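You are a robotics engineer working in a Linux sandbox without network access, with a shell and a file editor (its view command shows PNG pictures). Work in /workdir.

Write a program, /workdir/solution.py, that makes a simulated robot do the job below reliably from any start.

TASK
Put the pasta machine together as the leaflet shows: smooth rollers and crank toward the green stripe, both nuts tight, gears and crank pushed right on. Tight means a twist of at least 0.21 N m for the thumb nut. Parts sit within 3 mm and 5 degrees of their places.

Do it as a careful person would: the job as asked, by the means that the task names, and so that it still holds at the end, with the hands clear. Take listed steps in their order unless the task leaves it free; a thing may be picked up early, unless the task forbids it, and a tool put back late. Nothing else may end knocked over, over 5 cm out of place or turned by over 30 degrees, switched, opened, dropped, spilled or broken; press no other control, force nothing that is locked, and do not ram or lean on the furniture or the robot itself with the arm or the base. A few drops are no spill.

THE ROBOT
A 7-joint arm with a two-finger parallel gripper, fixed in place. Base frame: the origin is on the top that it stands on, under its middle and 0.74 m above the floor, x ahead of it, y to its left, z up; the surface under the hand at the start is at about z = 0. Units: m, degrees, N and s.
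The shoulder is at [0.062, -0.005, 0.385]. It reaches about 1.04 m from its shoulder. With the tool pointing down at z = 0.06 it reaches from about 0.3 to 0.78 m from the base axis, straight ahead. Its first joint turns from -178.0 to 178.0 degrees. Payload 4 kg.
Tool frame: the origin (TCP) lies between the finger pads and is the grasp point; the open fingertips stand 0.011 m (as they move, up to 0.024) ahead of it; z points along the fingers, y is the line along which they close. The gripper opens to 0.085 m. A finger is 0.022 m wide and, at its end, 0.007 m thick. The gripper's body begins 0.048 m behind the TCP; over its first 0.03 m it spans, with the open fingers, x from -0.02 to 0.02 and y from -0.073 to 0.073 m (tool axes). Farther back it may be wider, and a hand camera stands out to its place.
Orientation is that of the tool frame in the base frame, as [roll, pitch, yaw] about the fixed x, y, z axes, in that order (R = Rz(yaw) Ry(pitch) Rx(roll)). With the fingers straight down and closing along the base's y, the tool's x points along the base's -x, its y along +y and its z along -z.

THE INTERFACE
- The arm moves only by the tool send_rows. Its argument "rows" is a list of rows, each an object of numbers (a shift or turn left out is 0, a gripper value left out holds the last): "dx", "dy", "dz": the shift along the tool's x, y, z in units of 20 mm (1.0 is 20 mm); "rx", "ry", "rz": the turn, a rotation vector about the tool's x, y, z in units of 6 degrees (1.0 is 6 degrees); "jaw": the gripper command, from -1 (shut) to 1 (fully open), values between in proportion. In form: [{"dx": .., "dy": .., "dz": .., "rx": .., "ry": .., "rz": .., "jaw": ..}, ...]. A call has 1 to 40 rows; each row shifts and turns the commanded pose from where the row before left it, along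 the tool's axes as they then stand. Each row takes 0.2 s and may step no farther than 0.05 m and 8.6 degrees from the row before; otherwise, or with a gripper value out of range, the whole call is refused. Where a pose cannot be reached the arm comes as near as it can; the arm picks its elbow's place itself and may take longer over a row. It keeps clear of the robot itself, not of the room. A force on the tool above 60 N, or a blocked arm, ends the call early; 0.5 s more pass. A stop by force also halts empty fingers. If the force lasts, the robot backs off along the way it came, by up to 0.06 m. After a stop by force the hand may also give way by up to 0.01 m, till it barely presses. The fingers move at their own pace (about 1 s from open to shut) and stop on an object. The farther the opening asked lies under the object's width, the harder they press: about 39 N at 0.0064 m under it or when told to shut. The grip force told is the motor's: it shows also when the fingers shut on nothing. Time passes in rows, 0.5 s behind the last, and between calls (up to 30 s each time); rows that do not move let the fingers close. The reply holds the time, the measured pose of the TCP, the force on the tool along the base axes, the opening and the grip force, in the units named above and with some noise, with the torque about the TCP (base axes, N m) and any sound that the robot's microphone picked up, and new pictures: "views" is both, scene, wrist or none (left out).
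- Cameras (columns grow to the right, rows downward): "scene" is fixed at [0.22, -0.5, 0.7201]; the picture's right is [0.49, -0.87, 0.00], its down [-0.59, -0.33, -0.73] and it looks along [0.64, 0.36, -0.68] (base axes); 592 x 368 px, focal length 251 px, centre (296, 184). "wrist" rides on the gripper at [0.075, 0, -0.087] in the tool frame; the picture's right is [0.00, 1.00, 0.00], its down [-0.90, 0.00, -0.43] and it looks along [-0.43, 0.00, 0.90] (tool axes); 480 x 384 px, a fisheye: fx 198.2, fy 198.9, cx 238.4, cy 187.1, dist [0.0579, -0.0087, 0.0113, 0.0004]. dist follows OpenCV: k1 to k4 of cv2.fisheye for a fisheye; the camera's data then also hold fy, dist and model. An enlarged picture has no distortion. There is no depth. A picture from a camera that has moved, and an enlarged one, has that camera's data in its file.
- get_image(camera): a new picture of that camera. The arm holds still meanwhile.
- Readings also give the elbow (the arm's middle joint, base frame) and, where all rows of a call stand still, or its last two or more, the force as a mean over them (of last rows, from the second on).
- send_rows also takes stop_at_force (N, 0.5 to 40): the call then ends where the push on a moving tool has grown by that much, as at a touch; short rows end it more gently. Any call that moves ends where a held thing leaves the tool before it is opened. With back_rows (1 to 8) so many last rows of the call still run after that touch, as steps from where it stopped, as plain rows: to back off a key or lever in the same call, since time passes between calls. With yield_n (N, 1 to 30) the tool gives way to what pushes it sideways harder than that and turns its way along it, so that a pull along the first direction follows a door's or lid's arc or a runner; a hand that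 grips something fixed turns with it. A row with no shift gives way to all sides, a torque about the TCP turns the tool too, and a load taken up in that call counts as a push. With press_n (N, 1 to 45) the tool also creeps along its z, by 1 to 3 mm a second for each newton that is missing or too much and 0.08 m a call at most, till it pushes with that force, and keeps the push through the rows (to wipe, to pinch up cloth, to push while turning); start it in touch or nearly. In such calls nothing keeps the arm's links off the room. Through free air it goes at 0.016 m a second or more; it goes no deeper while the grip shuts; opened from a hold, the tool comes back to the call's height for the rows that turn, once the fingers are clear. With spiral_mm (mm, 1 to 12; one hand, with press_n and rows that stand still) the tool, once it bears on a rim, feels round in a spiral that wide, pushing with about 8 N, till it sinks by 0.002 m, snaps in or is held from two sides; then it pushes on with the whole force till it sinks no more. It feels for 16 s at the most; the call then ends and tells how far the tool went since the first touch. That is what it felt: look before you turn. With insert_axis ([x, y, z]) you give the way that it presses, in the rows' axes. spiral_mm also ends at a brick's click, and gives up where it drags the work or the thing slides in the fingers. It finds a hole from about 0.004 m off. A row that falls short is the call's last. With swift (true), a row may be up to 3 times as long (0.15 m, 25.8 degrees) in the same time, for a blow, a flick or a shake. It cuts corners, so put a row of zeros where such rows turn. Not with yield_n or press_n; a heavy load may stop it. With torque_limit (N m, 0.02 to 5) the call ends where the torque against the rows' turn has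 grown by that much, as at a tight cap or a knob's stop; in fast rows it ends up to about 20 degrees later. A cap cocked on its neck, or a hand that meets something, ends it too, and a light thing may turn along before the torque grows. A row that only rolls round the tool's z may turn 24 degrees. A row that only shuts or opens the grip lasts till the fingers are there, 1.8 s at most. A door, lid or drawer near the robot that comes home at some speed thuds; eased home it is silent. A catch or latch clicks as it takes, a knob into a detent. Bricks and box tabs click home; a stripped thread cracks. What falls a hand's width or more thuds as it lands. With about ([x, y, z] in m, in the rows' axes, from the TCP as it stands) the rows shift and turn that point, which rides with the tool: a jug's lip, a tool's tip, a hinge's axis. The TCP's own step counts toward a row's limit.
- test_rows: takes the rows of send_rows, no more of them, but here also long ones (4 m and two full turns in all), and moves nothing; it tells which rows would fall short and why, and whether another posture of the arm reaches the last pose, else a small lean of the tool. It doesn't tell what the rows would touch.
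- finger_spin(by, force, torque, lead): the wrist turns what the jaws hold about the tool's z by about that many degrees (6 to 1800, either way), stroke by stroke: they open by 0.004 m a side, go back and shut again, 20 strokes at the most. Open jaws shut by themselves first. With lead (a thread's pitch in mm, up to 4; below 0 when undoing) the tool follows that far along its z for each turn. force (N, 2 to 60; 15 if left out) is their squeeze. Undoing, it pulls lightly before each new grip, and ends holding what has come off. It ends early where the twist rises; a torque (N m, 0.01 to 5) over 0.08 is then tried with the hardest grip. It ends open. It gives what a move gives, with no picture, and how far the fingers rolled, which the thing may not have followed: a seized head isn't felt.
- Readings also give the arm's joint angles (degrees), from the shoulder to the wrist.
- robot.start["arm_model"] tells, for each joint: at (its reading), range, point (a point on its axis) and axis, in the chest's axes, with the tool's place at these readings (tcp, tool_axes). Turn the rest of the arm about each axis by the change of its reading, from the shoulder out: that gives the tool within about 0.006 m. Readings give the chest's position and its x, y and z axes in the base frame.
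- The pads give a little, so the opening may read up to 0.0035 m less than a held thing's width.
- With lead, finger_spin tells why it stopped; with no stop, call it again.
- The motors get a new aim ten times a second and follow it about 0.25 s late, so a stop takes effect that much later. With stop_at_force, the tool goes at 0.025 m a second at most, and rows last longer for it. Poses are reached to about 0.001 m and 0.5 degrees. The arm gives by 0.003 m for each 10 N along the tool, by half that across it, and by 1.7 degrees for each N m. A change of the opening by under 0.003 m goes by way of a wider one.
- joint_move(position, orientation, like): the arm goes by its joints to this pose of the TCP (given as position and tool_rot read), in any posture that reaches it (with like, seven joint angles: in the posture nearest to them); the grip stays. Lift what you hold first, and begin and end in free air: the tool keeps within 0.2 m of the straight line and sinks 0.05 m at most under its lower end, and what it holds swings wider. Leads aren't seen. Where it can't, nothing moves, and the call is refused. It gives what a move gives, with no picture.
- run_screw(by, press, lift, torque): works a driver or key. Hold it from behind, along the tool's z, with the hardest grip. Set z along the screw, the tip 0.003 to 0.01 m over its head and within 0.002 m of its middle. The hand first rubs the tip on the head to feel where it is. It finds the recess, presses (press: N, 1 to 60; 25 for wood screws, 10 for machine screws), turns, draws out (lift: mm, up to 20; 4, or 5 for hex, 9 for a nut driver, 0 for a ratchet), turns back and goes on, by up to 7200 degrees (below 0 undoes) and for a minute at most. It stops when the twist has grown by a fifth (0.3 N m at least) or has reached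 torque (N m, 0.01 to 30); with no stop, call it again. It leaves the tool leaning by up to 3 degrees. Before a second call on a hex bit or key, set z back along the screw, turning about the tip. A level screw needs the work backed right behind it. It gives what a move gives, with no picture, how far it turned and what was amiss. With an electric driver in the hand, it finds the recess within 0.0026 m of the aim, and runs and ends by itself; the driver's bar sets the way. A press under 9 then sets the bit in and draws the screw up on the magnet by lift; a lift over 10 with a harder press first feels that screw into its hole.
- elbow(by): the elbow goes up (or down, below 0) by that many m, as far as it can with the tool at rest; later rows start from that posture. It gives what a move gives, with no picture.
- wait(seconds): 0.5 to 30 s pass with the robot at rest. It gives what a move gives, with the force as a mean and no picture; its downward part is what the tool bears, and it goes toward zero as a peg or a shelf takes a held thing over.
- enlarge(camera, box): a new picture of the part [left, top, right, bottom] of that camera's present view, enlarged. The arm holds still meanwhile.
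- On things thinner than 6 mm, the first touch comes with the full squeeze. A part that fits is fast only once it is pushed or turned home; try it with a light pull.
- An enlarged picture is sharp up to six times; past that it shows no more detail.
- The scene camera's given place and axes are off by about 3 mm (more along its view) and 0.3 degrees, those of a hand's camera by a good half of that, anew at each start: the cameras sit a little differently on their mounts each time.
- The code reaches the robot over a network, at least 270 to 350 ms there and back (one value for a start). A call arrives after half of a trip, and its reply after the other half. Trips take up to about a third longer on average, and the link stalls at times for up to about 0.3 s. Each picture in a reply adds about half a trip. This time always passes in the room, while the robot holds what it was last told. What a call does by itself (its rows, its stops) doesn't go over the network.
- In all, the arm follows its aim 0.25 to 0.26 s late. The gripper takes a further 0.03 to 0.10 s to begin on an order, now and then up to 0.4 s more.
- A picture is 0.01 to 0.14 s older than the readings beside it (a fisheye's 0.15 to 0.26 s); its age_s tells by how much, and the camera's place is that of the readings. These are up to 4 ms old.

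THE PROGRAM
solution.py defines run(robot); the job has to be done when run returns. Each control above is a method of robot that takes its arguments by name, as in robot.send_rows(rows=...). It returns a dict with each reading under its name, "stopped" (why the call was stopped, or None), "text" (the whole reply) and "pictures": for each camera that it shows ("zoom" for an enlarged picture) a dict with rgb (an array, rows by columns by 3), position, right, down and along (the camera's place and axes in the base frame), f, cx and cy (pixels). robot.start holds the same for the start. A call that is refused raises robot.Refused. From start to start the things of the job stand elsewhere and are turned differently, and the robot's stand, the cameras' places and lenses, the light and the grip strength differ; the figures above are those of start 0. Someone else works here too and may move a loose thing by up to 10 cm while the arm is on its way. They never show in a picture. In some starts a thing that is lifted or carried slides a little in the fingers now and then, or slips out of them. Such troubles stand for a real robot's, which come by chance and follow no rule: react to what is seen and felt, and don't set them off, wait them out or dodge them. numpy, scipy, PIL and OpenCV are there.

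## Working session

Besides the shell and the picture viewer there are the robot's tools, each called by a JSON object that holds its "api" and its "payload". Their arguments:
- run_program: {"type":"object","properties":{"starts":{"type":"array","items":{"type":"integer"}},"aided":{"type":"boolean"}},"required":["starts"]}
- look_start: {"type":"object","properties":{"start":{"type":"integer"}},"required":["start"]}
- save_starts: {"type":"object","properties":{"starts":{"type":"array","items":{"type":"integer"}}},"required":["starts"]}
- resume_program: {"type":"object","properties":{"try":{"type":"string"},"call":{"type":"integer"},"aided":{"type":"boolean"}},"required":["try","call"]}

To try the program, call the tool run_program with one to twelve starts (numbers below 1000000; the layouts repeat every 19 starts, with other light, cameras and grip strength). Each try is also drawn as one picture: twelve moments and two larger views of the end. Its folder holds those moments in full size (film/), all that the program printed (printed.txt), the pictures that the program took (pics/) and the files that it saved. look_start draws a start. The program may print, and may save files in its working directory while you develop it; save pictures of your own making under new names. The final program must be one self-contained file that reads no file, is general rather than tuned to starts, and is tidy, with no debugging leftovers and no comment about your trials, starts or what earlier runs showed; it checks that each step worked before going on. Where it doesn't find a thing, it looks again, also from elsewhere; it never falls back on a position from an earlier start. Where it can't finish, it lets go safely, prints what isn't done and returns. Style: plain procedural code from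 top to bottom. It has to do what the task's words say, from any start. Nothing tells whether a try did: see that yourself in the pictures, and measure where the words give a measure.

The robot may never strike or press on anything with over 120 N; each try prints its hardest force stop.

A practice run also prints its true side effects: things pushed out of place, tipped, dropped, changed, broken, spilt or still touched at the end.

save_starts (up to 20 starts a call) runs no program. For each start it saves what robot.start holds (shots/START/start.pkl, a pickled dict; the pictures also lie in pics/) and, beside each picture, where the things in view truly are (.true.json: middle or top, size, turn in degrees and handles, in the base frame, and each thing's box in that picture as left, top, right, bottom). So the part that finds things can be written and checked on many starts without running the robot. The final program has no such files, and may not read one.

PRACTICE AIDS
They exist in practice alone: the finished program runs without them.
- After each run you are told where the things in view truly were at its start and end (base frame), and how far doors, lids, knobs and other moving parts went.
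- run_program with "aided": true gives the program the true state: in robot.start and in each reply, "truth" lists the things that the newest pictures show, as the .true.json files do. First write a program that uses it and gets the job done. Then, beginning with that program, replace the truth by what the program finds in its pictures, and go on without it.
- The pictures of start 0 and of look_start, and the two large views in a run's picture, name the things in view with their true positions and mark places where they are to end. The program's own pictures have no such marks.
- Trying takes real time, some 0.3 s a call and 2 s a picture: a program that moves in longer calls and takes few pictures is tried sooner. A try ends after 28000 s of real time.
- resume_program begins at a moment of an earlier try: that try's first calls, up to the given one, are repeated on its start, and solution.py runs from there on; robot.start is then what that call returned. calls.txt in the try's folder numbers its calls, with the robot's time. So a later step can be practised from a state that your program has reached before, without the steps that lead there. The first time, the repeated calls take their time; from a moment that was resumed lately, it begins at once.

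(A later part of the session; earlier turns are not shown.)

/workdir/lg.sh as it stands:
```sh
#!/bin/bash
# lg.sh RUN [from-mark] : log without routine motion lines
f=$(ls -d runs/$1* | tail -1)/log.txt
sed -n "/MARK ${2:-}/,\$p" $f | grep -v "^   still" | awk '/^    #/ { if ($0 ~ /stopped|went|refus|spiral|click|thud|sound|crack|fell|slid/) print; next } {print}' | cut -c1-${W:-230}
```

```bash
cd /workdir && cat src/i_hand.py
```

```text
# ---------------------------------------------------------------- taking, checking and letting go

def draw_out():
    """Draw the held part slowly clear of what it lay on or in; returns whether it came free."""
    start, world, boxes = S["tool"], obstacles(), SHAPES[S["held"]["kind"]]["boxes"]
    paths = []
    for way in (Z, -start[:3, 2]):
        path = [shift(*way * far) @ start for far in np.arange(0.025, 0.22, 0.01)]
        clear = [clearance(placed(T @ S["grip"], boxes), world) > 0.008 for T in path[:-1]] + [True]
        paths.append(path[:clear.index(True) + 1])
    for path in sorted(paths, key=lambda path: room_for(path, S["gap"], world) < 0):
        if not follow(path[-1:], step=0.005, stop_at_force=10) or not holding():
            return True
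        follow([start], step=0.005, stop_at_force=10)
    return False


def take(part, way):
    """Grip a loose part and lift it; returns whether it is in the hand."""
    kind, G = part["kind"], way["pose"]
    part["tries"] = part.get("tries", 0) + 1
    set_gap(way["width"] + OPEN)
    travel(part["pose"] @ G @ shift(z=-BACK))
    before = part["pose"]
    close = photograph(corners_of(SHAPES[kind], before, 0.012))
    seen, share = fit_close(kind, before, [close], level_moves(part), others_than(part))
    log("  close", kind, fmt(inv(before) @ seen), "%.2f" % share)
    if share < (0.4 if part["tries"] == 1 else 0.25) or apart(before, seen)[0] > 0.005:
        return False
    part["pose"] = seen
    T = seen @ G
    if follow([T @ shift(z=-0.035), T], rest=1, stop_at_force=6) and apart(S["tool"], T)[0] > 0.002:
        follow([T @ shift(z=-BACK)])
        return False
    off = untwist(inv(S["tool"]) @ T) * [1, 0, 1, 0, 1, 0]
    set_gap(0)
    S["held"], S["grip"], S["width"] = part, twist(off) @ inv(G), way["width"]
    if not holding() or (part["astray"] and not draw_out()):
        let_go(OPEN)
        return False
    if not part["astray"]:
        follow([shift(z=0.025) @ S["tool"]], step=0.008)
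    still_holding()
    part["tries"] = 0
    return True


def let_go(opening=0.006):
    """Open the fingers a little and draw them back."""
    set_gap(S["width"] + opening)
    S["held"] = None
    follow([S["tool"] @ shift(z=-0.04)], step=0.012)


def check_grip():
    """Measure from a picture how far the held part has slid down and turned between the fingers; returns whether it has."""
    kind, T = S["held"]["kind"], S["tool"] @ S["grip"]
    view = photograph(corners_of(SHAPES[kind], T, 0.008))
    pads = inv(T) @ tool_of(view) @ shift(z=fingertip(S["gap"]) - 0.006)
    middle, closing = pads[:3, 3], pads[:3, 1]
    down = unit(closing * (T[2, :3] @ closing) - T[2, :3])
    # The last two moves only take up the play of the fingers and the camera.
    free = np.array([np.r_[down, 0, 0, 0], np.r_[np.cross(middle, closing), closing],
                     np.r_[closing, 0, 0, 0], np.r_[np.cross(middle, down), down]])
    others = others_than(S["held"])
    seen, share = fit_close(kind, T, [view], free, others, 0.0003)
    ranges = np.arange(-0.002, {"frame": 0.026, "chute": 0.014}.get(kind, 0.006), 0.001), span(0.24, 0.02)
    starts = [T] + ([] if kind in TEETH or share > 0.8 else slide_to_edges(SHAPES[kind], T, [view], ranges, free[:2], others, 2.5))
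    moved, better = max((fit_close(kind, start, [view], free, others, 0.002) for start in starts), key=lambda result: result[1])
    log("  held", kind, fmt(inv(pads) @ inv(T) @ seen @ pads), "%.2f" % share, fmt(inv(pads) @ inv(T) @ moved @ pads), "%.2f" % better)
    if better > share + 0.15:
        seen, share = moved, better
    slid, turned = np.linalg.lstsq(free.T, untwist(inv(T) @ seen), rcond=None)[0][:2]
    if share < 0.55 or (abs(slid) < 0.002 and abs(turned) < np.radians(1.5)):
        return False
    S["grip"] = S["grip"] @ shift(*middle + down * slid) @ turn(closing, np.degrees(turned)) @ shift(*-middle)
    log("  SLID %.1f %.1f" % (slid / MM, np.degrees(turned)))
    return True


def entry_of(goal):
    return shift(*goal["entry"]) @ goal["pose"] @ inv(S["grip"])


def bring(goal):
    """Carry the held part to where it enters its goal."""
    travel(entry_of(goal))
    check_grip()


def set_down(goal):
    """Put the held part on the table."""
    bring(goal)
    follow([shift(z=0.004) @ goal["pose"] @ inv(S["grip"])], step=0.005, stop_at_force=4)
    follow([shift(z=-0.001) @ goal["pose"] @ inv(S["grip"])], step=0.001, stop_at_force=2)
    part = S["held"]
    let_go(OPEN)
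    part.update(as_it_lies(part["kind"], goal["pose"]))


def put_back():
    """Open the hand; what is still in it is first brought back toward its old place and lowered till it rests."""
    part = S["held"]
    if S["gap"] > 0.003:
        S["width"] = S["gap"]
        with contextlib.suppress(Trouble):
            travel(entry_of({"pose": part["pose"], "entry": Z * 0.04}))
        follow([shift(z=-S["tool"][2, 3]) @ S["tool"]], step=0.004, stop_at_force=3)
    part["pose"] = S["tool"] @ S["grip"]
    let_go(OPEN)
    return part


def shift_aside(part, ways, world):
    """Move a part to a free spot from which it can be taken in one of the ways; returns whether that could be tried."""
    kind = part["kind"]
    plan = way_to_free_spot(part, shifting_grasps(kind), kind, ways, world)
    log("stage", kind, plan and (fmt(plan[0]["pose"] @ DOWN), fmt(inv(S["machine"]) @ plan[1]["pose"])))
    if plan is not None and take(part, plan[0]):
        set_down(plan[1])
    return plan is not None


def stand_up(part, ways, world):
    """Tip a gear onto its rim at a free spot; returns whether that could be tried."""
    slants = [tipping(cost, yaw, tilt) for tilt, cost in ((-50, 0), (-44, 4), (42, 10), (48, 10)) for yaw in range(0, 360, 20)]
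    plan = way_to_free_spot(part, slants, "wheel", ways, world)
    log("stand", plan and (fmt(plan[0]["pose"] @ DOWN), fmt(inv(S["machine"]) @ plan[1]["spot"])))
    if plan is not None and take(part, plan[0]):
        set_down(plan[1])
    return plan is not None


def lay_down(part):
    """Bring a part that is astray to a free spot, right way up or else on a side from which it can be set right."""
    world, kind = obstacles(part), part["kind"]
    options = ways_to_rest(kind) + [(None, [rest]) for rest in resting(kind, Y, (-90, 90)) if kind in ("frame", "bar")]
    for name, rests in options:
        holds = holds_from_any_side(kind, part["pose"], rests)
        holds = list(itertools.islice((hold for hold in holds if room_to_pick(kind, part["pose"], hold, world) >= 0.001), 40))
        if name is not None:
            onward = [way for way in grasps(name) or shifting_grasps(name) if way["cost"] < 15]
        else:
            onward = holds and [dict(hold, pose=rests[0] @ hold["pose"]) for hold in holds_from_any_side(kind, rests[0], options[0][1])[:10]]
        plan = way_to_free_spot(part, holds, name or kind, onward, world)
        log("stage lay", name, len(holds), plan and (plan[0]["width"], round(plan[0]["cost"]), fmt(plan[0]["pose"] @ DOWN), fmt(inv(S["machine"]) @ plan[1]["pose"])))
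        if plan is not None:
            if take(part, plan[0]):
                set_down(plan[1])
            return True
    return False


def slide_chute(part, ways, world):
    """Slide the chute over the table by its fin till it can be taken; returns whether that could be tried."""
    options = [(far * side, grips) for grips in (ways, grasps("chute")) for far in np.arange(0.03, 0.22, 0.015) for side in (1, -1)]
    for far, grips in options:
        path = [part["pose"] @ shift(y=k) for k in np.linspace(0, far, 7)]
        eaves = [apply(T, [(x, y, 0) for x in span(0.064, 0.016) for y in (-0.055, 0.055)]) for T in path[1:]]
        ends = [path[-1] @ shift(y=-k * np.sign(far)) for k in (0, 0.012)]
        if room_on_table(np.array(eaves), world).min() < 0.004 or not all(can_pick("chute", T, grips, world) for T in ends):
            continue
        for G, gap in astride_fin():
            hands = [T @ G for T in path]
            if room_for(hands + [hands[k] @ shift(z=-BACK) for k in (0, -1)], gap, world) < 0.004:
                continue
            log("stage drag%d" % (far * 1000), fmt(G @ DOWN))
            set_gap(gap)
            travel(hands[0] @ shift(z=-BACK))
            if not follow([hands[0]], step=0.005, stop_at_force=5):
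                follow([hands[-1]], step=0.005, stop_at_force=12)
                part["pose"] = shift(*(S["tool"] - hands[0])[:2, 3]) @ part["pose"] @ shift(y=-0.005 * np.sign(far))
            follow([S["tool"] @ shift(z=-0.04)], step=0.012)
            return True
    return False


def behind(part, way, world):
    """Poses in which the shut fingers stand just clear of a part, low down, ready to push it one way; the least slanting first."""
    body = placed(part["pose"], SHAPES[part["kind"]]["boxes"])
    low = max(corners_of(SHAPES[part["kind"]], part["pose"])[:, 2].min(), 0) + 0.002
    for tilt, yaw, higher in itertools.product((0, 20, -20, 35, -35, 50, -50), range(0, 360, 30), (0, 0.004)):
        tip = shift(*middle_of(part)[:2], low + higher + 0.011 * abs(np.sin(np.radians(tilt))))
        T = tip @ turn(Z, np.degrees(np.arctan2(way[1], way[0])) + yaw) @ DOWN @ turn(Y, tilt) @ shift(z=-fingertip(0))
        backed = (shift(*-way * far) @ T for far in np.arange(0.015, 0.14, 0.004))
        if joints_for(T, 10) is not None:
            T = next((T for T in backed if clearance(placed(T, hand_boxes(0)), body) > 0.004), T)
            if room_for([T @ shift(z=-back) for back in (0, 0.02, BACK)], 0, joined([world, body])) > 0.002:
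                yield T


def nudge(part, world):
    """Push a part that cannot be gripped where it lies to where it can, with the shut fingers; returns whether that could be tried."""
    kind, place = part["kind"], part["pose"]
    easy = [way for way in shifting_grasps(kind) if way["cost"] < 50]
    least = min(clearance(placed(shift(z=0.005) @ place, SHAPES[kind]["boxes"]), world) - 0.002, 0.001)
    for angle in sorted(range(0, 360, 15), key=lambda angle: abs((angle + 45) % 90 - 45)):
        way = apply(turn(Z, heading(place) + angle), X)
        for far in np.arange(0.01, 0.17, 0.01):
            moved = shift(*way * far) @ place
            if clearance(placed(shift(z=0.005) @ moved, SHAPES[kind]["boxes"]), world) < least:
                break
            if room_on_table(corners_of(SHAPES[kind], moved), ([], [], [])).min() < 0.02:
                break
            if far < 0.025 or not can_pick(kind, flat(*moved[:2, 3] - way[:2] * 0.01, heading(place)), easy, world):
                continue
            for start in behind(part, way, world):
                path = [shift(*way * k) @ start for k in np.linspace(0, far + 0.005, 6)]
                if room_for(path + [path[-1] @ shift(z=-0.04)], 0, world) > 0.002:
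                    log("stage nudge%d" % (far * 1000), angle, fmt(inv(S["machine"]) @ start @ DOWN))
                    set_gap(0)
                    travel(start @ shift(z=-BACK))
                    if not follow([start], step=0.005, stop_at_force=5):
                        follow(path[-1:], step=0.004, stop_at_force=8)
                        part["pose"] = shift(*(S["tool"] - start)[:2, 3]) @ place
                    follow([shift(*-way * 0.004) @ S["tool"], shift(*-way * 0.004) @ S["tool"] @ shift(z=-0.04)], step=0.012)
                    find_again(kind, [forget(part)])
                    return True
            break
    return False


def clear_round(part):
    """Shift the nearest loose neighbour well away from a part; returns whether that could be tried."""
    own = footprint(part["kind"], part["pose"])
    kept_free = placed(shift(*middle_of(part)[:2]), [box((-220, 220), (-220, 220), (0, 2))])
    near = [other for other in others_than(part) if not (other["fitted"] or other["astray"] or other["kind"] == "leaflet")]
    near.sort(key=lambda other: (clearance(own, footprint(other["kind"], other["pose"])), apart(other["pose"], part["pose"])[0]))
    for other in near[:3]:
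        easy = [way for way in shifting_grasps(other["kind"]) if way["cost"] < 15]
        if in_sight(other) and shift_aside(other, easy, joined([obstacles(other), kept_free])):
            return True
    return False


def fetch(kind, goals):
    """Take a part of a kind so that it can go to one of the goals, by way of a free spot if need be; returns that goal."""
    awkward = []
    for attempt in range(14):
        if not loose_parts(kind):
            find_again(kind, [])
        parts = [part for part in loose_parts(kind) if not any(part is other for other in awkward)]
        if not parts:
            break
        part = min(parts, key=lambda part: (not part["astray"], part["kind"] != kind, apart(part["pose"], goals[0]["pose"])[0]))
        if part.get("tries", 0) > 1 or not in_sight(part):
            find_again(kind, [forget(part)])
            continue
        world = obstacles(part)
        fitting = [dict(goal, pose=goal["pose"] @ CRANK_OVER) for goal in goals] if part["kind"] == "crank over" else goals
        plan = best_way(part, grasps(part["kind"]), fitting)
        log("plan", part["kind"], fmt(inv(S["machine"]) @ part["pose"]), plan and (fmt(plan[0]["pose"] @ DOWN), fmt(inv(S["machine"]) @ plan[1]["pose"])))
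        if plan is not None:
            if take(part, plan[0]):
                return plan[1]
            continue
        if part["astray"]:
            tried = lay_down(part)
        elif part["kind"] == "gear":
            tried = stand_up(part, suited(kind, goals, world), world) or shift_aside(part, shifting_grasps("gear")[:1], world)
        else:
            ways = suited(part["kind"], fitting, world)
            tried = shift_aside(part, ways, world) or kind == "chute" and slide_chute(part, ways, world)
        if not tried and (len(parts) > 1 or not (kind != "chute" and nudge(part, world) or clear_round(part))):
            awkward.append(part)
    raise Trouble("it could not be taken")
```

```bash
cd /workdir && cat src/g_zstray.py
```

```text
# ---------------------------------------------------------------- finding a part that has fallen, however it lies
# Its colour in several views marks the cells of space that it may fill. Poses climb toward those cells,
# and the best of them are fitted to the edges.

VOXEL = 0.003
RANDOM = np.random.default_rng(0)
TINTS = {"frame": "red", "chute": "grey", "smooth": "metal", "grooved": "brass", "bar": "dark", "tie": "metal",
         "nut": "brass", "gear": "ivory", "crank": "metal"}
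# The turns that bring each side of a part up, leaving out those that look like another.
UPRIGHT, OVER, ON_X, ON_Y = np.eye(4), turn(X, 180), turn(Y, -90), turn(X, 90)
SIDES = {"frame": [UPRIGHT, ON_X, ON_Y, OVER], "chute": [UPRIGHT], "smooth": [UPRIGHT, ON_X], "grooved": [UPRIGHT, ON_X],
         "bar": [UPRIGHT, OVER, ON_X, ON_Y], "tie": [UPRIGHT, ON_Y, ON_X], "nut": [UPRIGHT, ON_X], "gear": [UPRIGHT, ON_X],
         "crank": [UPRIGHT, OVER, ON_X, OVER @ ON_X, ON_Y, OVER @ ON_Y]}


def views_round(spot, half):
    """Pictures of the space round a spot from above and from the sides that the hand can get to."""
    out = spot[:2] - SHOULDER[:2]
    aims = [np.r_[SHOULDER[:2] + unit(out) * far, spot[2]] for far in (np.linalg.norm(out), np.clip(np.linalg.norm(out), 0.38, 0.7))]
    above = next((T for aim in aims for far in (0.3, 0.36, 0.42) if (T := look_from(aim, far, 0.25)) is not None), None)
    block = corners_of({"boxes": [np.outer([-half, half], [1, 1, 0.4])]}, shift(*spot))
    views = []
    for move in [] if above is None else ((0, 0), (0, -0.17), (0.15, 0), (0, 0.17), (-0.1, 0)):
        for share in (1, 0.6):
            T = lifted(shift(*above[:2, :2] @ move * share) @ above, 0.001)
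            if joints_for(T) is not None and clearance(moving_boxes(T, 0.085), obstacles()) > 0.022:
                travel(T)
                if not views:
                    set_gap(0.085)
                views.append(photograph(block))
                break
    return views


def signs_of(kind, view):
    """For every other pixel, how much speaks for (up to 1) or against a part of the kind, and how far off the known things are."""
    rgb = cv2.resize(view["rgb"], None, fx=0.5, fy=0.5, interpolation=cv2.INTER_AREA).astype(np.float32)
    tint = np.clip(colours(rgb, np.ones(rgb.shape[:2], bool))[TINTS[kind]], 0, 1).ravel()
    pixels = np.indices(rgb.shape[:2])[::-1].reshape(2, -1).T * 2 + 0.5
    camera = camera_of(view)
    ends = apply(camera, unit(np.c_[(pixels - view["middle"]) / view["f"], np.ones(len(pixels))]))

    def depths(T, solids, grown):
        eye = apply(inv(T), camera[:3, 3])
        return first_hit(eye, apply(inv(T), ends) - eye, solids, -grown)

    doubtful = np.isinf(depths(S["table"], [box_solid(TABLE_TOP)], 0)) | np.isfinite(depths(np.eye(4), map(box_solid, STAND), 0.005))
    layers = [np.where(behind_hand(view, ends), 0, 2.0)]
    for part in S["parts"]:
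        shape = SHAPES[part["kind"]]
        pieces = [[solid] for solid in shape["solids"]] if shape["rods"] else [shape["solids"]]
        layers += [depths(part["pose"], solids, 0.002) for solids in pieces]
        if part["kind"] == "leaflet":
            doubtful |= np.isfinite(depths(part["pose"], map(box_solid, shape["boxes"]), 0.01))
    nearest = np.argmin(layers, axis=0)
    doubtful |= (nearest > 0) & (np.bincount(nearest, tint) > 0.3 * np.bincount(nearest))[nearest]
    signs = np.minimum(2.5 * tint - 1, np.where(doubtful, 0.1, 1))
    return [image.reshape(rgb.shape[:2]).astype(np.float32) for image in (signs, np.min(layers, axis=0))]


def within(points, shape, shrink):
    return np.any([np.all(points @ normals.T < offsets - shrink, axis=-1) for normals, offsets in shape["solids"]], axis=0)


def carve(kind, views, corner, size):
    """For each cell of a block of space, how likely a part of the kind fills it, and how high it is over what could bear it."""
    points = corner + VOXEL * np.moveaxis(np.indices(size), 0, -1)
    filled = np.zeros(size, np.float32)
    for view in views:
        signs, depth = signs_of(kind, view)
        local = apply(inv(camera_of(view)), points.reshape(size[0], -1, 3))
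        pixels = project(view, local)
        seen = inside(view, pixels) & (np.linalg.norm(local, axis=2) < sample(depth, pixels / 2 - 0.25) + 0.003)
        filled += (sample(signs, pixels / 2 - 0.25) * seen).reshape(size) / len(views)
    solid = points[..., 2] < -0.001
    for part in S["parts"]:
        if part["kind"] != "leaflet":
            corners = corners_of(SHAPES[part["kind"]], part["pose"])
            low, high = (np.clip((end - corner) / VOXEL, 0, size).astype(int) for end in (corners.min(0), corners.max(0) + VOXEL))
            block = tuple(map(slice, low, high))
            solid[block] |= within(apply(inv(part["pose"]), points[block]), SHAPES[part["kind"]], 0.001)
    levels = np.arange(size[2])
    ground = np.maximum.accumulate(maximum_filter(solid, (5, 5, 1)) * levels, axis=2)
    return {"filled": filled, "blurred": gaussian_filter(filled, 1.2), "solid": solid, "height": VOXEL * (levels - ground), "corner": corner}


def body_points(kind, shrink):
    corners = corners_of(SHAPES[kind], np.eye(4))
    points = RANDOM.uniform(corners.min(0), corners.max(0), (30000, 3))
    return points[within(points, SHAPES[kind], shrink)]


@functools.cache
def probes(kind):
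    """Points spread through the body of a part, and the weight that each has for its colour."""
    points = body_points(kind, 0.001)
    chosen, far = [], np.full(len(points), np.inf)
    for _ in range(90):
        chosen.append(points[far.argmax()])
        far = np.minimum(far, np.linalg.norm(points - chosen[-1], axis=1))
    low, high = {"grooved": (-0.071, 0.071), "crank": (0.021, 0.028)}.get(kind, (-1, 1))
    coloured = np.array([low < point[0] < high for point in chosen])
    return np.array(chosen), coloured / coloured.sum()


def merit(kind, space, poses, grid="filled"):
    """For each pose, how well the part lies in likely cells, out of other things and on something that bears it."""
    points, weights = probes(kind)
    cells = np.rint((apply_each(poses, points) - space["corner"]) / VOXEL).astype(int)
    cells = np.ravel_multi_index(np.moveaxis(cells, -1, 0), space[grid].shape, mode="clip")
    floating = np.maximum(space["height"].ravel()[cells].min(-1) - 0.007, 0)
    return space[grid].ravel()[cells] @ weights - 3 * space["solid"].ravel()[cells].mean(-1) - 12 * floating


def climb(kind, poses, rate, stride, rounds):
    """Shake each pose about the part's middle and keep the moves that rate higher; returns the poses, best first."""
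    middle = probes(kind)[0].mean(0)
    squares = (probes(kind)[0] - middle) ** 2
    sizes = stride / np.r_[1, 1, 1, np.sqrt(squares.sum(1)[:, None] - squares).max(0)]
    scores = rate(poses)
    for _ in range(rounds):
        moved = poses @ shift(*middle) @ twists(sizes * RANDOM.uniform(-1, 1, (len(poses), 6)) ** 3) @ shift(*-middle)
        tried = rate(moved)
        poses, scores = np.where((tried > scores)[:, None, None], moved, poses), np.maximum(tried, scores)
    return poses[np.argsort(-scores)]


def guesses_by_colour(kind, space, side, count=900):
    """The two poses that fill the likeliest cells with a given side of the part more or less up."""
    points, weights = probes(kind)
    odds = np.maximum(space["blurred"], 0).ravel().astype(float) ** 3 + 1e-15
    cells = np.stack(np.unravel_index(RANDOM.choice(len(odds), count, p=odds / odds.sum()), space["blurred"].shape), 1)
    poses = twists(np.c_[space["corner"] + VOXEL * cells, RANDOM.uniform(-1, 1, (count, 3)) * [0.25, 0.25, np.pi]]) @ side
    poses = poses @ twists(np.c_[-points[RANDOM.choice(len(points), count, p=weights)], np.zeros((count, 3))])
    for grid, stride, kept in (("blurred", 0.024, 300), ("blurred", 0.012, 120), ("filled", 0.006, 120), ("filled", 0.003, 120)):
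        poses = climb(kind, poses, lambda P: merit(kind, space, P, grid) - (P[:, 2, :3] @ side[2, :3] < 0.6), stride, 35)[:kept]
    middle = shift(*apply(poses[0], weights @ points))
    return [poses[0], middle @ turn(Z, 180) @ inv(middle) @ poses[0]] + [T for T in poses if unlike(kind, T, poses[0]) > 0.008][:1]


def unlike(kind, A, B):
    """How far a part is from one pose in another, not counting turns that leave it looking the same."""
    if kind in ("smooth", "grooved", "wheel"):
        marks = [(side * (0.007 if kind == "wheel" else 0.108), 0, 0.012) for side in (-1, 1)]
    elif kind in ("nut", "gear"):
        marks = [(0, 0, -0.007), (0, 0, 0.021)]
    else:
        marks = corners_of(SHAPES[kind], np.eye(4))
    return np.linalg.norm(apply(A, marks)[:, None] - apply(B, marks), axis=2).min(1).max()


def turned_in_place(kind, T, turned):
    middle = shift(*middle_of({"kind": kind, "pose": np.eye(4)}))
    return T @ middle @ turned @ inv(middle)


def levelled(kind, T, side=UPRIGHT, keep=None):
    """A pose turned till the side is up, or as nearly so as an axis of the part allows that is kept as it lies."""
    up, top = T[2, :3], side[2, :3]
    axis = unit(np.cross(top, up) + 1e-9) if keep is None else keep
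    return turned_in_place(kind, T, turn(axis, np.degrees(np.arctan2(np.cross(top, up) @ axis, top @ up))))


def distinct(kind, poses):
    chosen = []
    for T in poses:
        if all(unlike(kind, T, other) > 0.003 for other in chosen):
            chosen.append(T)
    return chosen


def find_fallen(kind, views, spot):
    """Search the views for a part near a spot; returns its likeliest pose and how well they show it there, from 0 to about 1."""
    space = carve(kind, views, np.r_[spot[:2] - 0.2, -0.006], (134, 134, 74))
    length = np.eye(3)[np.ptp(probes(kind)[0], axis=0).argmax()]
    starts = []
    for side in SIDES[kind]:
        for T in guesses_by_colour(kind, space, side):
            starts += [T, levelled(kind, T, side)] + [levelled(kind, T, side, length)] * int(abs(length @ side[2, :3]) < 0.5)
    for stride, blur, count, kept in ((0.012, 3, 40, 6), (0.008, 2, 100, 4)):
        rated = []
        for T in distinct(kind, starts):
            matches = edges_to_match(SHAPES[kind], T, views, others_than({"pose": T}), blur, 70)

            def rate(poses):
                return contrast(matches, poses) + 0.15 * merit(kind, space, poses)

            best = climb(kind, np.tile(T, (count, 1, 1)), rate, stride, 40)[:1]
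            rated.append((rate(best)[0], best[0]))
        starts = [T for score, T in sorted(rated, key=lambda item: -item[0])[:kept]]
    places = [place_of(step) @ OTHER_WAY_UP.get(name, UPRIGHT) for step, (name, *_) in enumerate(BUILD) if family(name) == kind]
    starts += [T for T in places if merit(kind, space, T[None])[0] > 0]
    fits = [fit_close(kind, T, views, np.eye(6), others_than({"pose": T}), 0.004) for T in starts]
    merits = merit(kind, space, np.array([T for T, share in fits]))
    for (T, share), m in zip(fits, merits): log("    found", kind, fmt(inv(S["machine"]) @ T), "share %.2f merit %.2f" % (share, m))
    best = np.argmax([share * max(0.2 + m, 0) ** 0.4 for (T, share), m in zip(fits, merits)])
    T, share = fits[best]
    return T, (share + np.clip(merits[best] - 0.3, 0, 0.5) / 4) * (merits[best] > 0.03)


def as_it_lies(kind, T):
    """A loose part at a pose, with the upper of its alike sides as its top; it is astray unless it lies level on the table."""
    T, kind = T @ OTHER_WAY_UP.get(kind, UPRIGHT), family(kind)
    if kind in ("smooth", "grooved"):
        T = levelled(kind, T, keep=X)
    elif kind in ("tie", "nut", "gear") and T[2, 2] < 0:
        T = turned_in_place(kind, T, OVER)
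    options = [(kind, T)]
    if kind == "gear":
        options.append(("wheel", levelled("wheel", T @ inv(ON_RIM), keep=X)))
    elif kind == "crank":
        options.append(("crank over", T @ CRANK_OVER))
    for name, found in options:
        level = levelled(name, found)
        level = flat(*level[:2, 3], heading(level))
        if np.abs(corners_of(SHAPES[name], level) - corners_of(SHAPES[name], found)).max() < 0.0045:
            return {"kind": name, "pose": level, "fitted": False, "astray": False}
    return {"kind": kind, "pose": T, "fitted": False, "astray": True}


def search(kind, spot):
    """Look from all sides for a part that may lie anyhow near a spot, and list it; returns whether it was found."""
    spot = np.r_[spot[:2], 0.05]
    for half, enough in ((0.15, 0.45), (0.03 + np.abs(probes(kind)[0] - probes(kind)[0].mean(0)).max() / 2, 0.62)):
        views = views_round(spot, half)
        T, shown = find_fallen(kind, views, spot) if len(views) > 2 else (None, 0)
        if shown < enough:
            return False
        spot = middle_of({"kind": kind, "pose": T})
    S["parts"].append(dict(as_it_lies(kind, T), fresh=True))
    log("  FOUND", S["parts"][-1]["kind"], S["parts"][-1]["astray"], fmt(inv(S["machine"]) @ S["parts"][-1]["pose"]))
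    return True


def odd_spots(layers, kind):
    """Up to three spots of the table that show a kind's colour where no listed part lies."""
    tint = np.clip(layers[12][TINTS[kind]], 0, 1)
    spots, on_top = on_table(layers, tint.shape, CELL)
    spots = apply(S["table"], spots)
    tint = gaussian_filter(tint * on_top * (room_on_table(spots, obstacles()) > 0.012), 4)
    peaks = (tint == maximum_filter(tint, 61)) & (tint > 0.15)
    return list(spots[peaks][np.argsort(-tint[peaks])][:3])


def loose_parts(kind):
    return [part for part in S["parts"] if family(part["kind"]) == family(kind) and not part["fitted"]]


def forget(part):
    S["parts"] = [other for other in S["parts"] if other is not part]
    return middle_of(part)


def in_sight(part):
    """Look at a part anew; returns whether it was seen well."""
    if part["astray"]:
        return part.pop("fresh", False)
    for attempt in range(2):
        before, view = part["pose"], look_again(part)
        share = 0 if view is None else refine(part, [view])
        if apart(before, part["pose"])[0] < 0.02:
            break
    return share > 0.35


def find_again(kind, spots):
    """Look for a part that is missing from the list: round the spots, then over the whole table and the machine."""
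    kind = family(kind)
    if any(search(kind, spot) for spot in spots):
        return
    for offset in (0.0, 0.04):
        layers = survey(offset)
        spots = [forget(part) for part in loose_parts(kind) if not part["astray"] and not in_sight(part)]
        if sum(family(part["kind"]) == kind for part in S["parts"]) == COUNTS[kind]:
            return
        round_machine = [apply(S["machine"], (0.1 * side, -2 * offset, 0)) for side in (-1, 1)]
        if any(search(kind, spot) for spot in spots + odd_spots(layers, kind) + round_machine):
            return
    raise Trouble("a %s was not found" % NAMES[kind])
```

```bash
cd /workdir && W=170 ./lg.sh 029_start57 frame1 | head -150
```

```text
== MARK frame1 call 45 real 101
plan frame (-156.8 58.2 0.0 | 0.0 0.0 178.0) ('(0.0 0.0 124.6 | 0.0 -0.0 90.0)', '(-80.0 0.0 10.0 | 0.0 0.0 0.0)')
  close frame (0.6 0.5 0.0 | 0.0 0.0 0.0) 0.86
    #56 t103 (-155.4 50.6 292.6 | -0.7 0.0 -75.7) F [-1.  -0.6  3.1] M [ 0.01 -0.06  0.02] g0.0/17 q -19 36 13 77 -8 67 -88 heard: thud stopped in row 10: the held thing 
MISHAP Dropped('it slipped from the fingers') frame
    found frame (-124.4 67.2 19.2 | 67.4 -85.4 118.4) share 0.88 merit 0.66
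    found frame (-124.4 67.2 19.2 | 67.7 -85.4 118.1) share 0.88 merit 0.66
    found frame (-124.4 67.2 19.2 | 67.5 -85.4 118.2) share 0.88 merit 0.66
    found frame (-124.4 67.2 19.3 | 67.7 -85.4 118.1) share 0.88 merit 0.66
    found frame (-125.0 67.1 18.7 | 61.8 -85.0 123.8) share 0.66 merit 0.59
    found frame (-125.0 67.1 18.7 | 61.8 -85.0 123.8) share 0.66 merit 0.59
    found frame (-125.0 67.1 18.7 | 61.8 -85.0 123.8) share 0.66 merit 0.59
    found frame (-125.0 67.1 18.7 | 61.8 -85.0 123.8) share 0.66 merit 0.59
  FOUND frame True (-125.0 67.1 18.7 | 61.8 -85.0 123.8)
plan frame (-125.0 67.1 18.7 | 61.8 -85.0 123.8) None
stage lay frame 0 None
stage lay None 40 None
stage lay None 0 None
plan frame (193.4 8.0 0.0 | 0.0 0.0 1.7) ('(-0.0 -2.0 126.2 | 0.0 -10.0 90.0)', '(-80.0 0.0 10.0 | 0.0 0.0 0.0)')
  close frame (-0.5 0.1 0.0 | 0.0 0.0 -0.0) 0.89
  held frame (-0.0 0.7 -0.1 | 0.0 0.0 0.2) 0.85 (-0.0 0.7 -0.1 | 0.0 0.0 0.2) 0.85
    #97 t232 (-79.4 -3.6 157.3 | 0.0 -10.4 90.0) F [-0.7  0.6 -0.6] M [ 0.03 -0.    0.  ] g15.8/21 q -21 46 -14 89 24 54 40 stopped in row 36: FORCE
  in 21.9
    #98 t233 (-79.4 -3.4 157.3 | 0.0 -10.3 90.0) F [0.  0.8 0. ] M [0.02 0.01 0.02] g15.8/20 q -21 46 -14 90 24 54 40 stopped in row 3: FORCE
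  in 21.9
  held frame (-0.0 0.4 -0.2 | -0.0 -0.1 -0.1) 0.76 (-0.1 0.4 -0.3 | -0.0 -0.1 -0.1) 0.77
    #100 t242 (-78.9 -2.2 156.7 | 0.7 -9.6 89.0) F [-1.7 -0.4 -1.2] M [ 0.01 -0.02  0.02] g15.8/21 q -21 46 -14 91 23 52 39 the tool went since the first touch: [-0.0016,
    #101 t243 (-79.0 -2.4 157.2 | 0.6 -9.7 89.1) F [ 0.2  0.6 -0.2] M [ 0.07 -0.03  0.03] g15.8/21 q -21 46 -14 91 23 52 39 stopped in row 3: FORCE
  in 21.8
  held frame (-0.0 0.3 -0.2 | -0.0 -0.5 -0.0) 0.59 (-0.1 0.3 -0.4 | -0.0 -0.6 -0.1) 0.61
    #103 t262 (-80.1 -3.1 155.8 | 0.2 -9.7 89.9) F [-0.4  3.8  3.6] M [-0.06 -0.03  0.01] g15.8/21 q -21 46 -14 90 23 53 40 the tool went since the first touch: [0.0011, 
    #104 t263 (-80.3 -3.0 156.7 | -0.1 -9.8 89.2) F [1.2 2.8 0.7] M [-0.06 -0.06 -0.02] g15.8/20 q -21 46 -14 90 22 53 40 stopped in row 3: FORCE
  in 21.3
  held frame (-0.1 0.6 -0.4 | -0.0 -1.0 -0.1) 0.75 (-0.1 0.6 -0.4 | -0.0 -1.0 -0.1) 0.76
  held frame (-0.1 0.4 -0.8 | -0.0 -1.0 -0.0) 0.81 (-0.2 0.4 -0.8 | -0.0 -1.0 -0.0) 0.83
    #110 t284 (-80.8 -3.1 158.3 | 0.1 -10.2 89.9) F [ 1.  -0.3 -1. ] M [ 0.06  0.04 -0.03] g15.8/20 q -20 46 -13 89 22 54 41 stopped in row 35: FORCE
  in 22.9
    #111 t286 (-80.1 -3.5 156.6 | 0.1 -10.3 89.9) F [-1.3  1.3 -0.6] M [ 0.06 -0.    0.  ] g15.8/21 q -20 46 -13 90 22 53 41 stopped in row 3: FORCE
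  in 21.2
  held frame (-0.1 0.6 -0.7 | 0.0 -0.1 0.1) 0.56 (-0.2 0.6 -1.1 | 0.0 -0.0 0.0) 0.60
    #113 t296 (-79.7 -1.5 156.4 | 0.2 -9.1 89.6) F [-0.4 -0.8 -0.5] M [ 0.01 -0.02  0.01] g15.8/21 q -21 45 -13 91 22 52 42 the tool went since the first touch: [-0.0016,
    #114 t297 (-80.6 -1.7 157.2 | 0.1 -9.0 89.6) F [-0.7 -0.7  0.4] M [-0.07 -0.06  0.02] g15.8/21 q -21 45 -13 90 22 52 42 stopped in row 3: FORCE
  in 21.8
  held frame (-0.1 0.3 -0.4 | -0.0 -0.3 -0.1) 0.53 (-0.1 0.3 -0.5 | -0.0 -1.3 -0.1) 0.59
    #116 t316 (-79.0 -2.8 155.3 | 0.8 -9.9 89.8) F [-1.6 -2.2  4.2] M [-0.08  0.05 -0.03] g15.8/21 q -20 45 -12 91 22 52 41 the tool went since the first touch: [-0.0005,
    #117 t317 (-79.5 -3.3 156.0 | 0.5 -10.0 90.2) F [-0.2 -0.1  0.2] M [-0.01 -0.04  0.  ] g15.8/21 q -20 46 -12 90 22 52 41 stopped in row 2: FORCE
  in 20.6
  held frame (-0.2 0.7 -1.0 | 0.0 -0.4 0.0) 0.52 (-0.3 0.7 -1.5 | 0.0 -0.9 0.0) 0.61
  held frame (-0.2 0.4 -1.2 | -0.0 -0.2 -0.1) 0.79 (-0.2 0.4 -1.3 | -0.0 -0.2 -0.2) 0.82
    #124 t340 (-80.3 -3.1 156.5 | -0.1 -10.4 90.2) F [-1.1 -0.2 -0.8] M [0.11 0.01 0.01] g15.8/21 q -19 46 -12 89 21 53 42 stopped in row 36: FORCE
  in 21.1
    #125 t341 (-80.0 -3.2 156.3 | -0.1 -10.3 90.3) F [-0.1 -0.2 -0.7] M [ 0.07 -0.01  0.02] g15.8/20 q -19 46 -12 89 21 53 42 stopped in row 3: FORCE
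  in 20.9
  held frame (-0.1 0.6 -0.8 | -0.0 -0.0 -0.1) 0.66 (-0.2 0.6 -1.0 | -0.0 -0.0 -0.1) 0.65
    #127 t360 (-80.1 -0.7 155.0 | 0.7 -10.0 88.3) F [-1.1  0.5  3.2] M [ 0.08 -0.04  0.01] g15.8/20 q -19 45 -11 90 21 52 41 the tool went since the first touch: [-0.002,
    #128 t361 (-79.7 -1.1 155.3 | 0.8 -10.0 88.3) F [-1.  -0.6 -0.7] M [-0.05  0.06  0.02] g15.8/20 q -19 45 -10 91 21 52 41 stopped in row 2: FORCE
  in 19.9
  held frame (-0.0 0.3 0.0 | -0.0 -1.0 -0.2) 0.50 (-0.3 0.4 -1.9 | -0.0 -0.9 -0.2) 0.58
    #130 t380 (-79.9 -1.2 154.6 | 0.1 -10.9 89.3) F [-1.1  0.3  5.1] M [ 0.09  0.05 -0.03] g15.8/21 q -18 46 -10 90 21 53 42 the tool went since the first touch: [0.0004,
    #131 t381 (-79.6 -1.3 155.7 | -0.1 -10.7 88.8) F [-0.6 -0.8 -0.1] M [-0.08  0.04  0.03] g15.8/20 q -19 46 -10 89 20 54 42 stopped in row 2: FORCE
  in 20.3
  held frame (-0.2 0.7 -1.2 | -0.0 -0.0 -0.1) 0.81 (-0.3 0.7 -1.7 | -0.0 -0.0 -0.1) 0.86
MISHAP Trouble('it did not go in') frame
    #136 t398 (192.5 5.9 124.0 | 0.1 -10.3 91.9) F [ 1.1  0.6 -3.7] M [-0.   -0.03  0.  ] g15.8/21 q 6 35 -10 131 26 26 7 stopped in row 12: FORCE
    found frame (192.2 9.6 -0.0 | 0.1 -0.2 2.0) share 0.89 merit 0.77
    found frame (192.2 9.6 -0.0 | 0.1 -0.2 2.0) share 0.89 merit 0.77
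    found frame (191.8 71.4 61.6 | 90.3 -2.4 2.1) share 0.55 merit 0.58
    found frame (196.6 -52.3 61.1 | 89.7 2.3 -177.7) share 0.55 merit 0.62
    found frame (192.0 9.4 -0.0 | -0.1 0.1 -177.9) share 0.79 merit 0.85
    found frame (192.0 9.4 -0.0 | -0.1 0.1 -177.9) share 0.79 merit 0.85
    found frame (192.0 9.4 -0.0 | -0.1 0.1 -177.9) share 0.79 merit 0.85
    found frame (193.4 -52.7 61.6 | 89.8 -0.6 -178.0) share 0.44 merit 0.64
  FOUND frame False (191.9 9.2 0.0 | 0.0 0.0 -177.9)
cal (469.6 -96.7 0.0 | 0.0 0.0 134.5) 0.7794902193242442 [-0.1407 -0.4173  2.4353] [-0.2628  0.0091 -0.1728]
    found frame (-124.8 68.6 17.8 | 57.3 -85.0 127.9) share 0.82 merit 0.69
    found frame (-124.8 68.6 17.7 | 57.3 -85.0 128.0) share 0.82 merit 0.69
    found frame (-124.8 68.6 17.8 | 57.6 -85.0 127.7) share 0.82 merit 0.69
    found frame (-124.9 68.6 17.9 | 57.9 -85.0 127.4) share 0.82 merit 0.69
    found frame (-124.9 68.6 18.2 | 59.1 -85.0 126.0) share 0.54 merit 0.55
    found frame (-124.9 68.6 18.2 | 59.0 -85.0 126.1) share 0.54 merit 0.55
    found frame (-124.9 68.6 18.2 | 59.1 -85.0 126.1) share 0.54 merit 0.55
    found frame (-124.9 68.6 18.2 | 59.1 -85.0 126.0) share 0.54 merit 0.55
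   moved frame [(np.float64(0.31449297070503235), '(429.7 -240.3 0.0 | 0.0 0.0 -130.0)')]
    found frame (-124.4 68.7 18.6 | 61.4 -84.9 123.7) share 0.77 merit 0.62
    found frame (-124.4 68.7 18.6 | 61.2 -84.9 123.9) share 0.77 merit 0.62
    found frame (-124.4 68.7 18.6 | 61.1 -84.9 124.0) share 0.77 merit 0.62
    found frame (-124.4 68.7 18.6 | 61.1 -84.9 124.0) share 0.77 merit 0.62
    found frame (-125.4 68.8 19.4 | 61.7 -85.1 123.4) share 0.54 merit 0.50
    found frame (-125.4 68.8 19.4 | 61.7 -85.1 123.4) share 0.54 merit 0.50
    found frame (-125.4 68.8 19.4 | 61.7 -85.1 123.5) share 0.54 merit 0.50
    found frame (-25.9 77.9 23.7 | -123.1 -84.8 128.2) share 0.30 merit 0.24
    found frame (-124.5 68.4 18.3 | 58.5 -85.0 126.6) share 0.75 merit 0.72
    found frame (-124.5 68.4 18.3 | 58.5 -85.0 126.6) share 0.74 merit 0.72
    found frame (-124.5 68.4 18.3 | 58.4 -85.0 126.7) share 0.74 merit 0.72
    found frame (-124.5 68.4 18.3 | 58.5 -85.0 126.6) share 0.74 merit 0.72
    found frame (-125.2 68.5 19.4 | 67.4 -86.0 117.7) share 0.48 merit 0.41
    found frame (-125.2 68.5 17.8 | 59.7 -85.4 125.4) share 0.51 merit 0.40
    found frame (-125.2 68.4 17.7 | 59.8 -85.3 125.3) share 0.51 merit 0.40
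    found frame (-25.7 77.4 22.7 | -130.8 -86.2 136.0) share 0.25 merit 0.14
    found frame (-124.5 68.7 18.8 | 64.7 -84.6 120.4) share 0.86 merit 0.68
    found frame (-124.6 68.7 18.8 | 64.6 -84.6 120.5) share 0.86 merit 0.68
    found frame (-124.5 68.7 18.8 | 64.6 -84.6 120.6) share 0.86 merit 0.68
    found frame (-124.6 68.7 18.8 | 64.7 -84.6 120.5) share 0.87 merit 0.68
    found frame (-125.4 68.6 18.3 | 60.9 -85.2 124.1) share 0.55 merit 0.46
    found frame (-125.4 68.6 18.2 | 60.8 -85.1 124.2) share 0.55 merit 0.46
    found frame (-125.4 68.6 18.3 | 60.9 -85.2 124.2) share 0.55 merit 0.46
    found frame (-125.4 68.6 18.3 | 61.0 -85.2 124.1) share 0.55 merit 0.46
    found frame (22.6 45.6 57.4 | 72.5 -15.7 -128.8) share 0.27 merit -0.03
    found frame (25.7 45.6 72.7 | 82.4 -6.7 -130.8) share 0.27 merit 0.04
    found frame (16.3 44.9 72.6 | 86.0 -2.2 -133.7) share 0.29 merit 0.11
    found frame (0.1 80.5 133.6 | -151.7 18.3 69.2) share 0.24 merit 0.02
    found frame (-125.5 68.8 18.2 | 60.7 -85.2 124.4) share 0.81 merit 0.82
    found frame (-125.5 68.8 18.2 | 60.7 -85.2 124.5) share 0.80 merit 0.82
    found frame (-125.5 68.8 18.2 | 60.6 -85.2 124.5) share 0.80 merit 0.83
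    found frame (-125.5 68.8 18.2 | 60.7 -85.2 124.4) share 0.81 merit 0.82
    found frame (-125.6 68.7 19.6 | 64.0 -85.5 121.1) share 0.48 merit 0.45
    found frame (-125.6 68.7 19.6 | 63.7 -85.6 121.3) share 0.48 merit 0.45
    found frame (-125.6 68.7 19.6 | 64.0 -85.5 121.0) share 0.48 merit 0.45
    found frame (-125.6 68.7 19.6 | 63.8 -85.5 121.2) share 0.48 merit 0.45
    found frame (-90.3 38.8 49.8 | 95.5 -37.2 -157.3) share 0.32 merit 0.20
    found frame (-93.7 40.4 44.8 | 95.3 -37.6 -156.0) share 0.32 merit -0.05
    found frame (-83.3 24.4 61.7 | 96.1 -33.0 -170.4) share 0.37 merit 0.13
    found frame (-84.3 36.7 58.7 | 99.7 -36.9 -161.6) share 0.34 merit 0.20
   moved frame []
    found frame (-124.5 69.2 18.2 | 51.0 -85.4 134.0) share 0.81 merit 0.73
    found frame (-124.5 69.2 18.1 | 51.1 -85.4 134.0) share 0.81 merit 0.73
    found frame (-124.5 69.2 18.1 | 51.0 -85.4 134.1) share 0.81 merit 0.73
    found frame (-124.5 69.2 18.2 | 51.0 -85.4 134.1) share 0.81 merit 0.73
    found frame (-124.9 69.2 18.9 | 62.9 -85.8 122.1) share 0.52 merit 0.46
    found frame (-124.9 69.2 19.0 | 63.1 -85.8 121.9) share 0.52 merit 0.46
    found frame (-124.9 69.2 18.9 | 62.7 -85.8 122.3) share 0.52 merit 0.46
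    found frame (-25.4 78.1 22.8 | -130.9 -85.8 136.1) share 0.31 merit 0.25
    found frame (-124.5 69.0 17.4 | 44.6 -85.4 140.5) share 0.78 merit 0.71
    found frame (-124.5 69.0 17.4 | 44.5 -85.4 140.6) share 0.78 merit 0.71
    found frame (-124.5 69.0 17.4 | 44.5 -85.4 140.6) share 0.78 merit 0.71
    found frame (-25.4 78.3 22.9 | -150.2 -86.1 155.4) share 0.45 merit 0.40
    found frame (-124.8 68.9 19.2 | 71.8 -85.7 113.2) share 0.47 merit 0.45
    found frame (-124.8 68.9 19.1 | 71.6 -85.7 113.4) share 0.47 merit 0.45
    found frame (-124.8 68.9 19.2 | 71.9 -85.7 113.2) share 0.47 merit 0.45
    found frame (-124.8 69.0 19.2 | 71.9 -85.7 113.1) share 0.47 merit 0.45
    found frame (-124.7 69.4 19.4 | 63.4 -86.1 121.8) share 0.81 merit 0.80
    found frame (-124.7 69.4 19.4 | 63.5 -86.1 121.7) share 0.81 merit 0.80
    found frame (-124.7 69.4 19.2 | 61.8 -86.0 123.4) share 0.81 merit 0.80
    found frame (-25.0 78.5 21.9 | -116.2 -87.1 121.3) share 0.44 merit 0.49
    found frame (-124.9 69.1 19.1 | 66.5 -85.8 118.5) share 0.52 merit 0.46
    found frame (-124.9 69.1 19.0 | 66.0 -85.8 119.0) share 0.52 merit 0.45
    found frame (-124.9 69.4 20.8 | 79.6 -85.9 105.3) share 0.48 merit 0.46
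    found frame (-124.9 69.1 19.0 | 65.7 -85.7 119.3) share 0.52 merit 0.44
    found frame (-125.6 69.3 19.3 | 60.6 -85.6 124.6) share 0.88 merit 0.73
    found frame (-125.6 69.3 19.3 | 60.7 -85.6 124.6) share 0.88 merit 0.73
```

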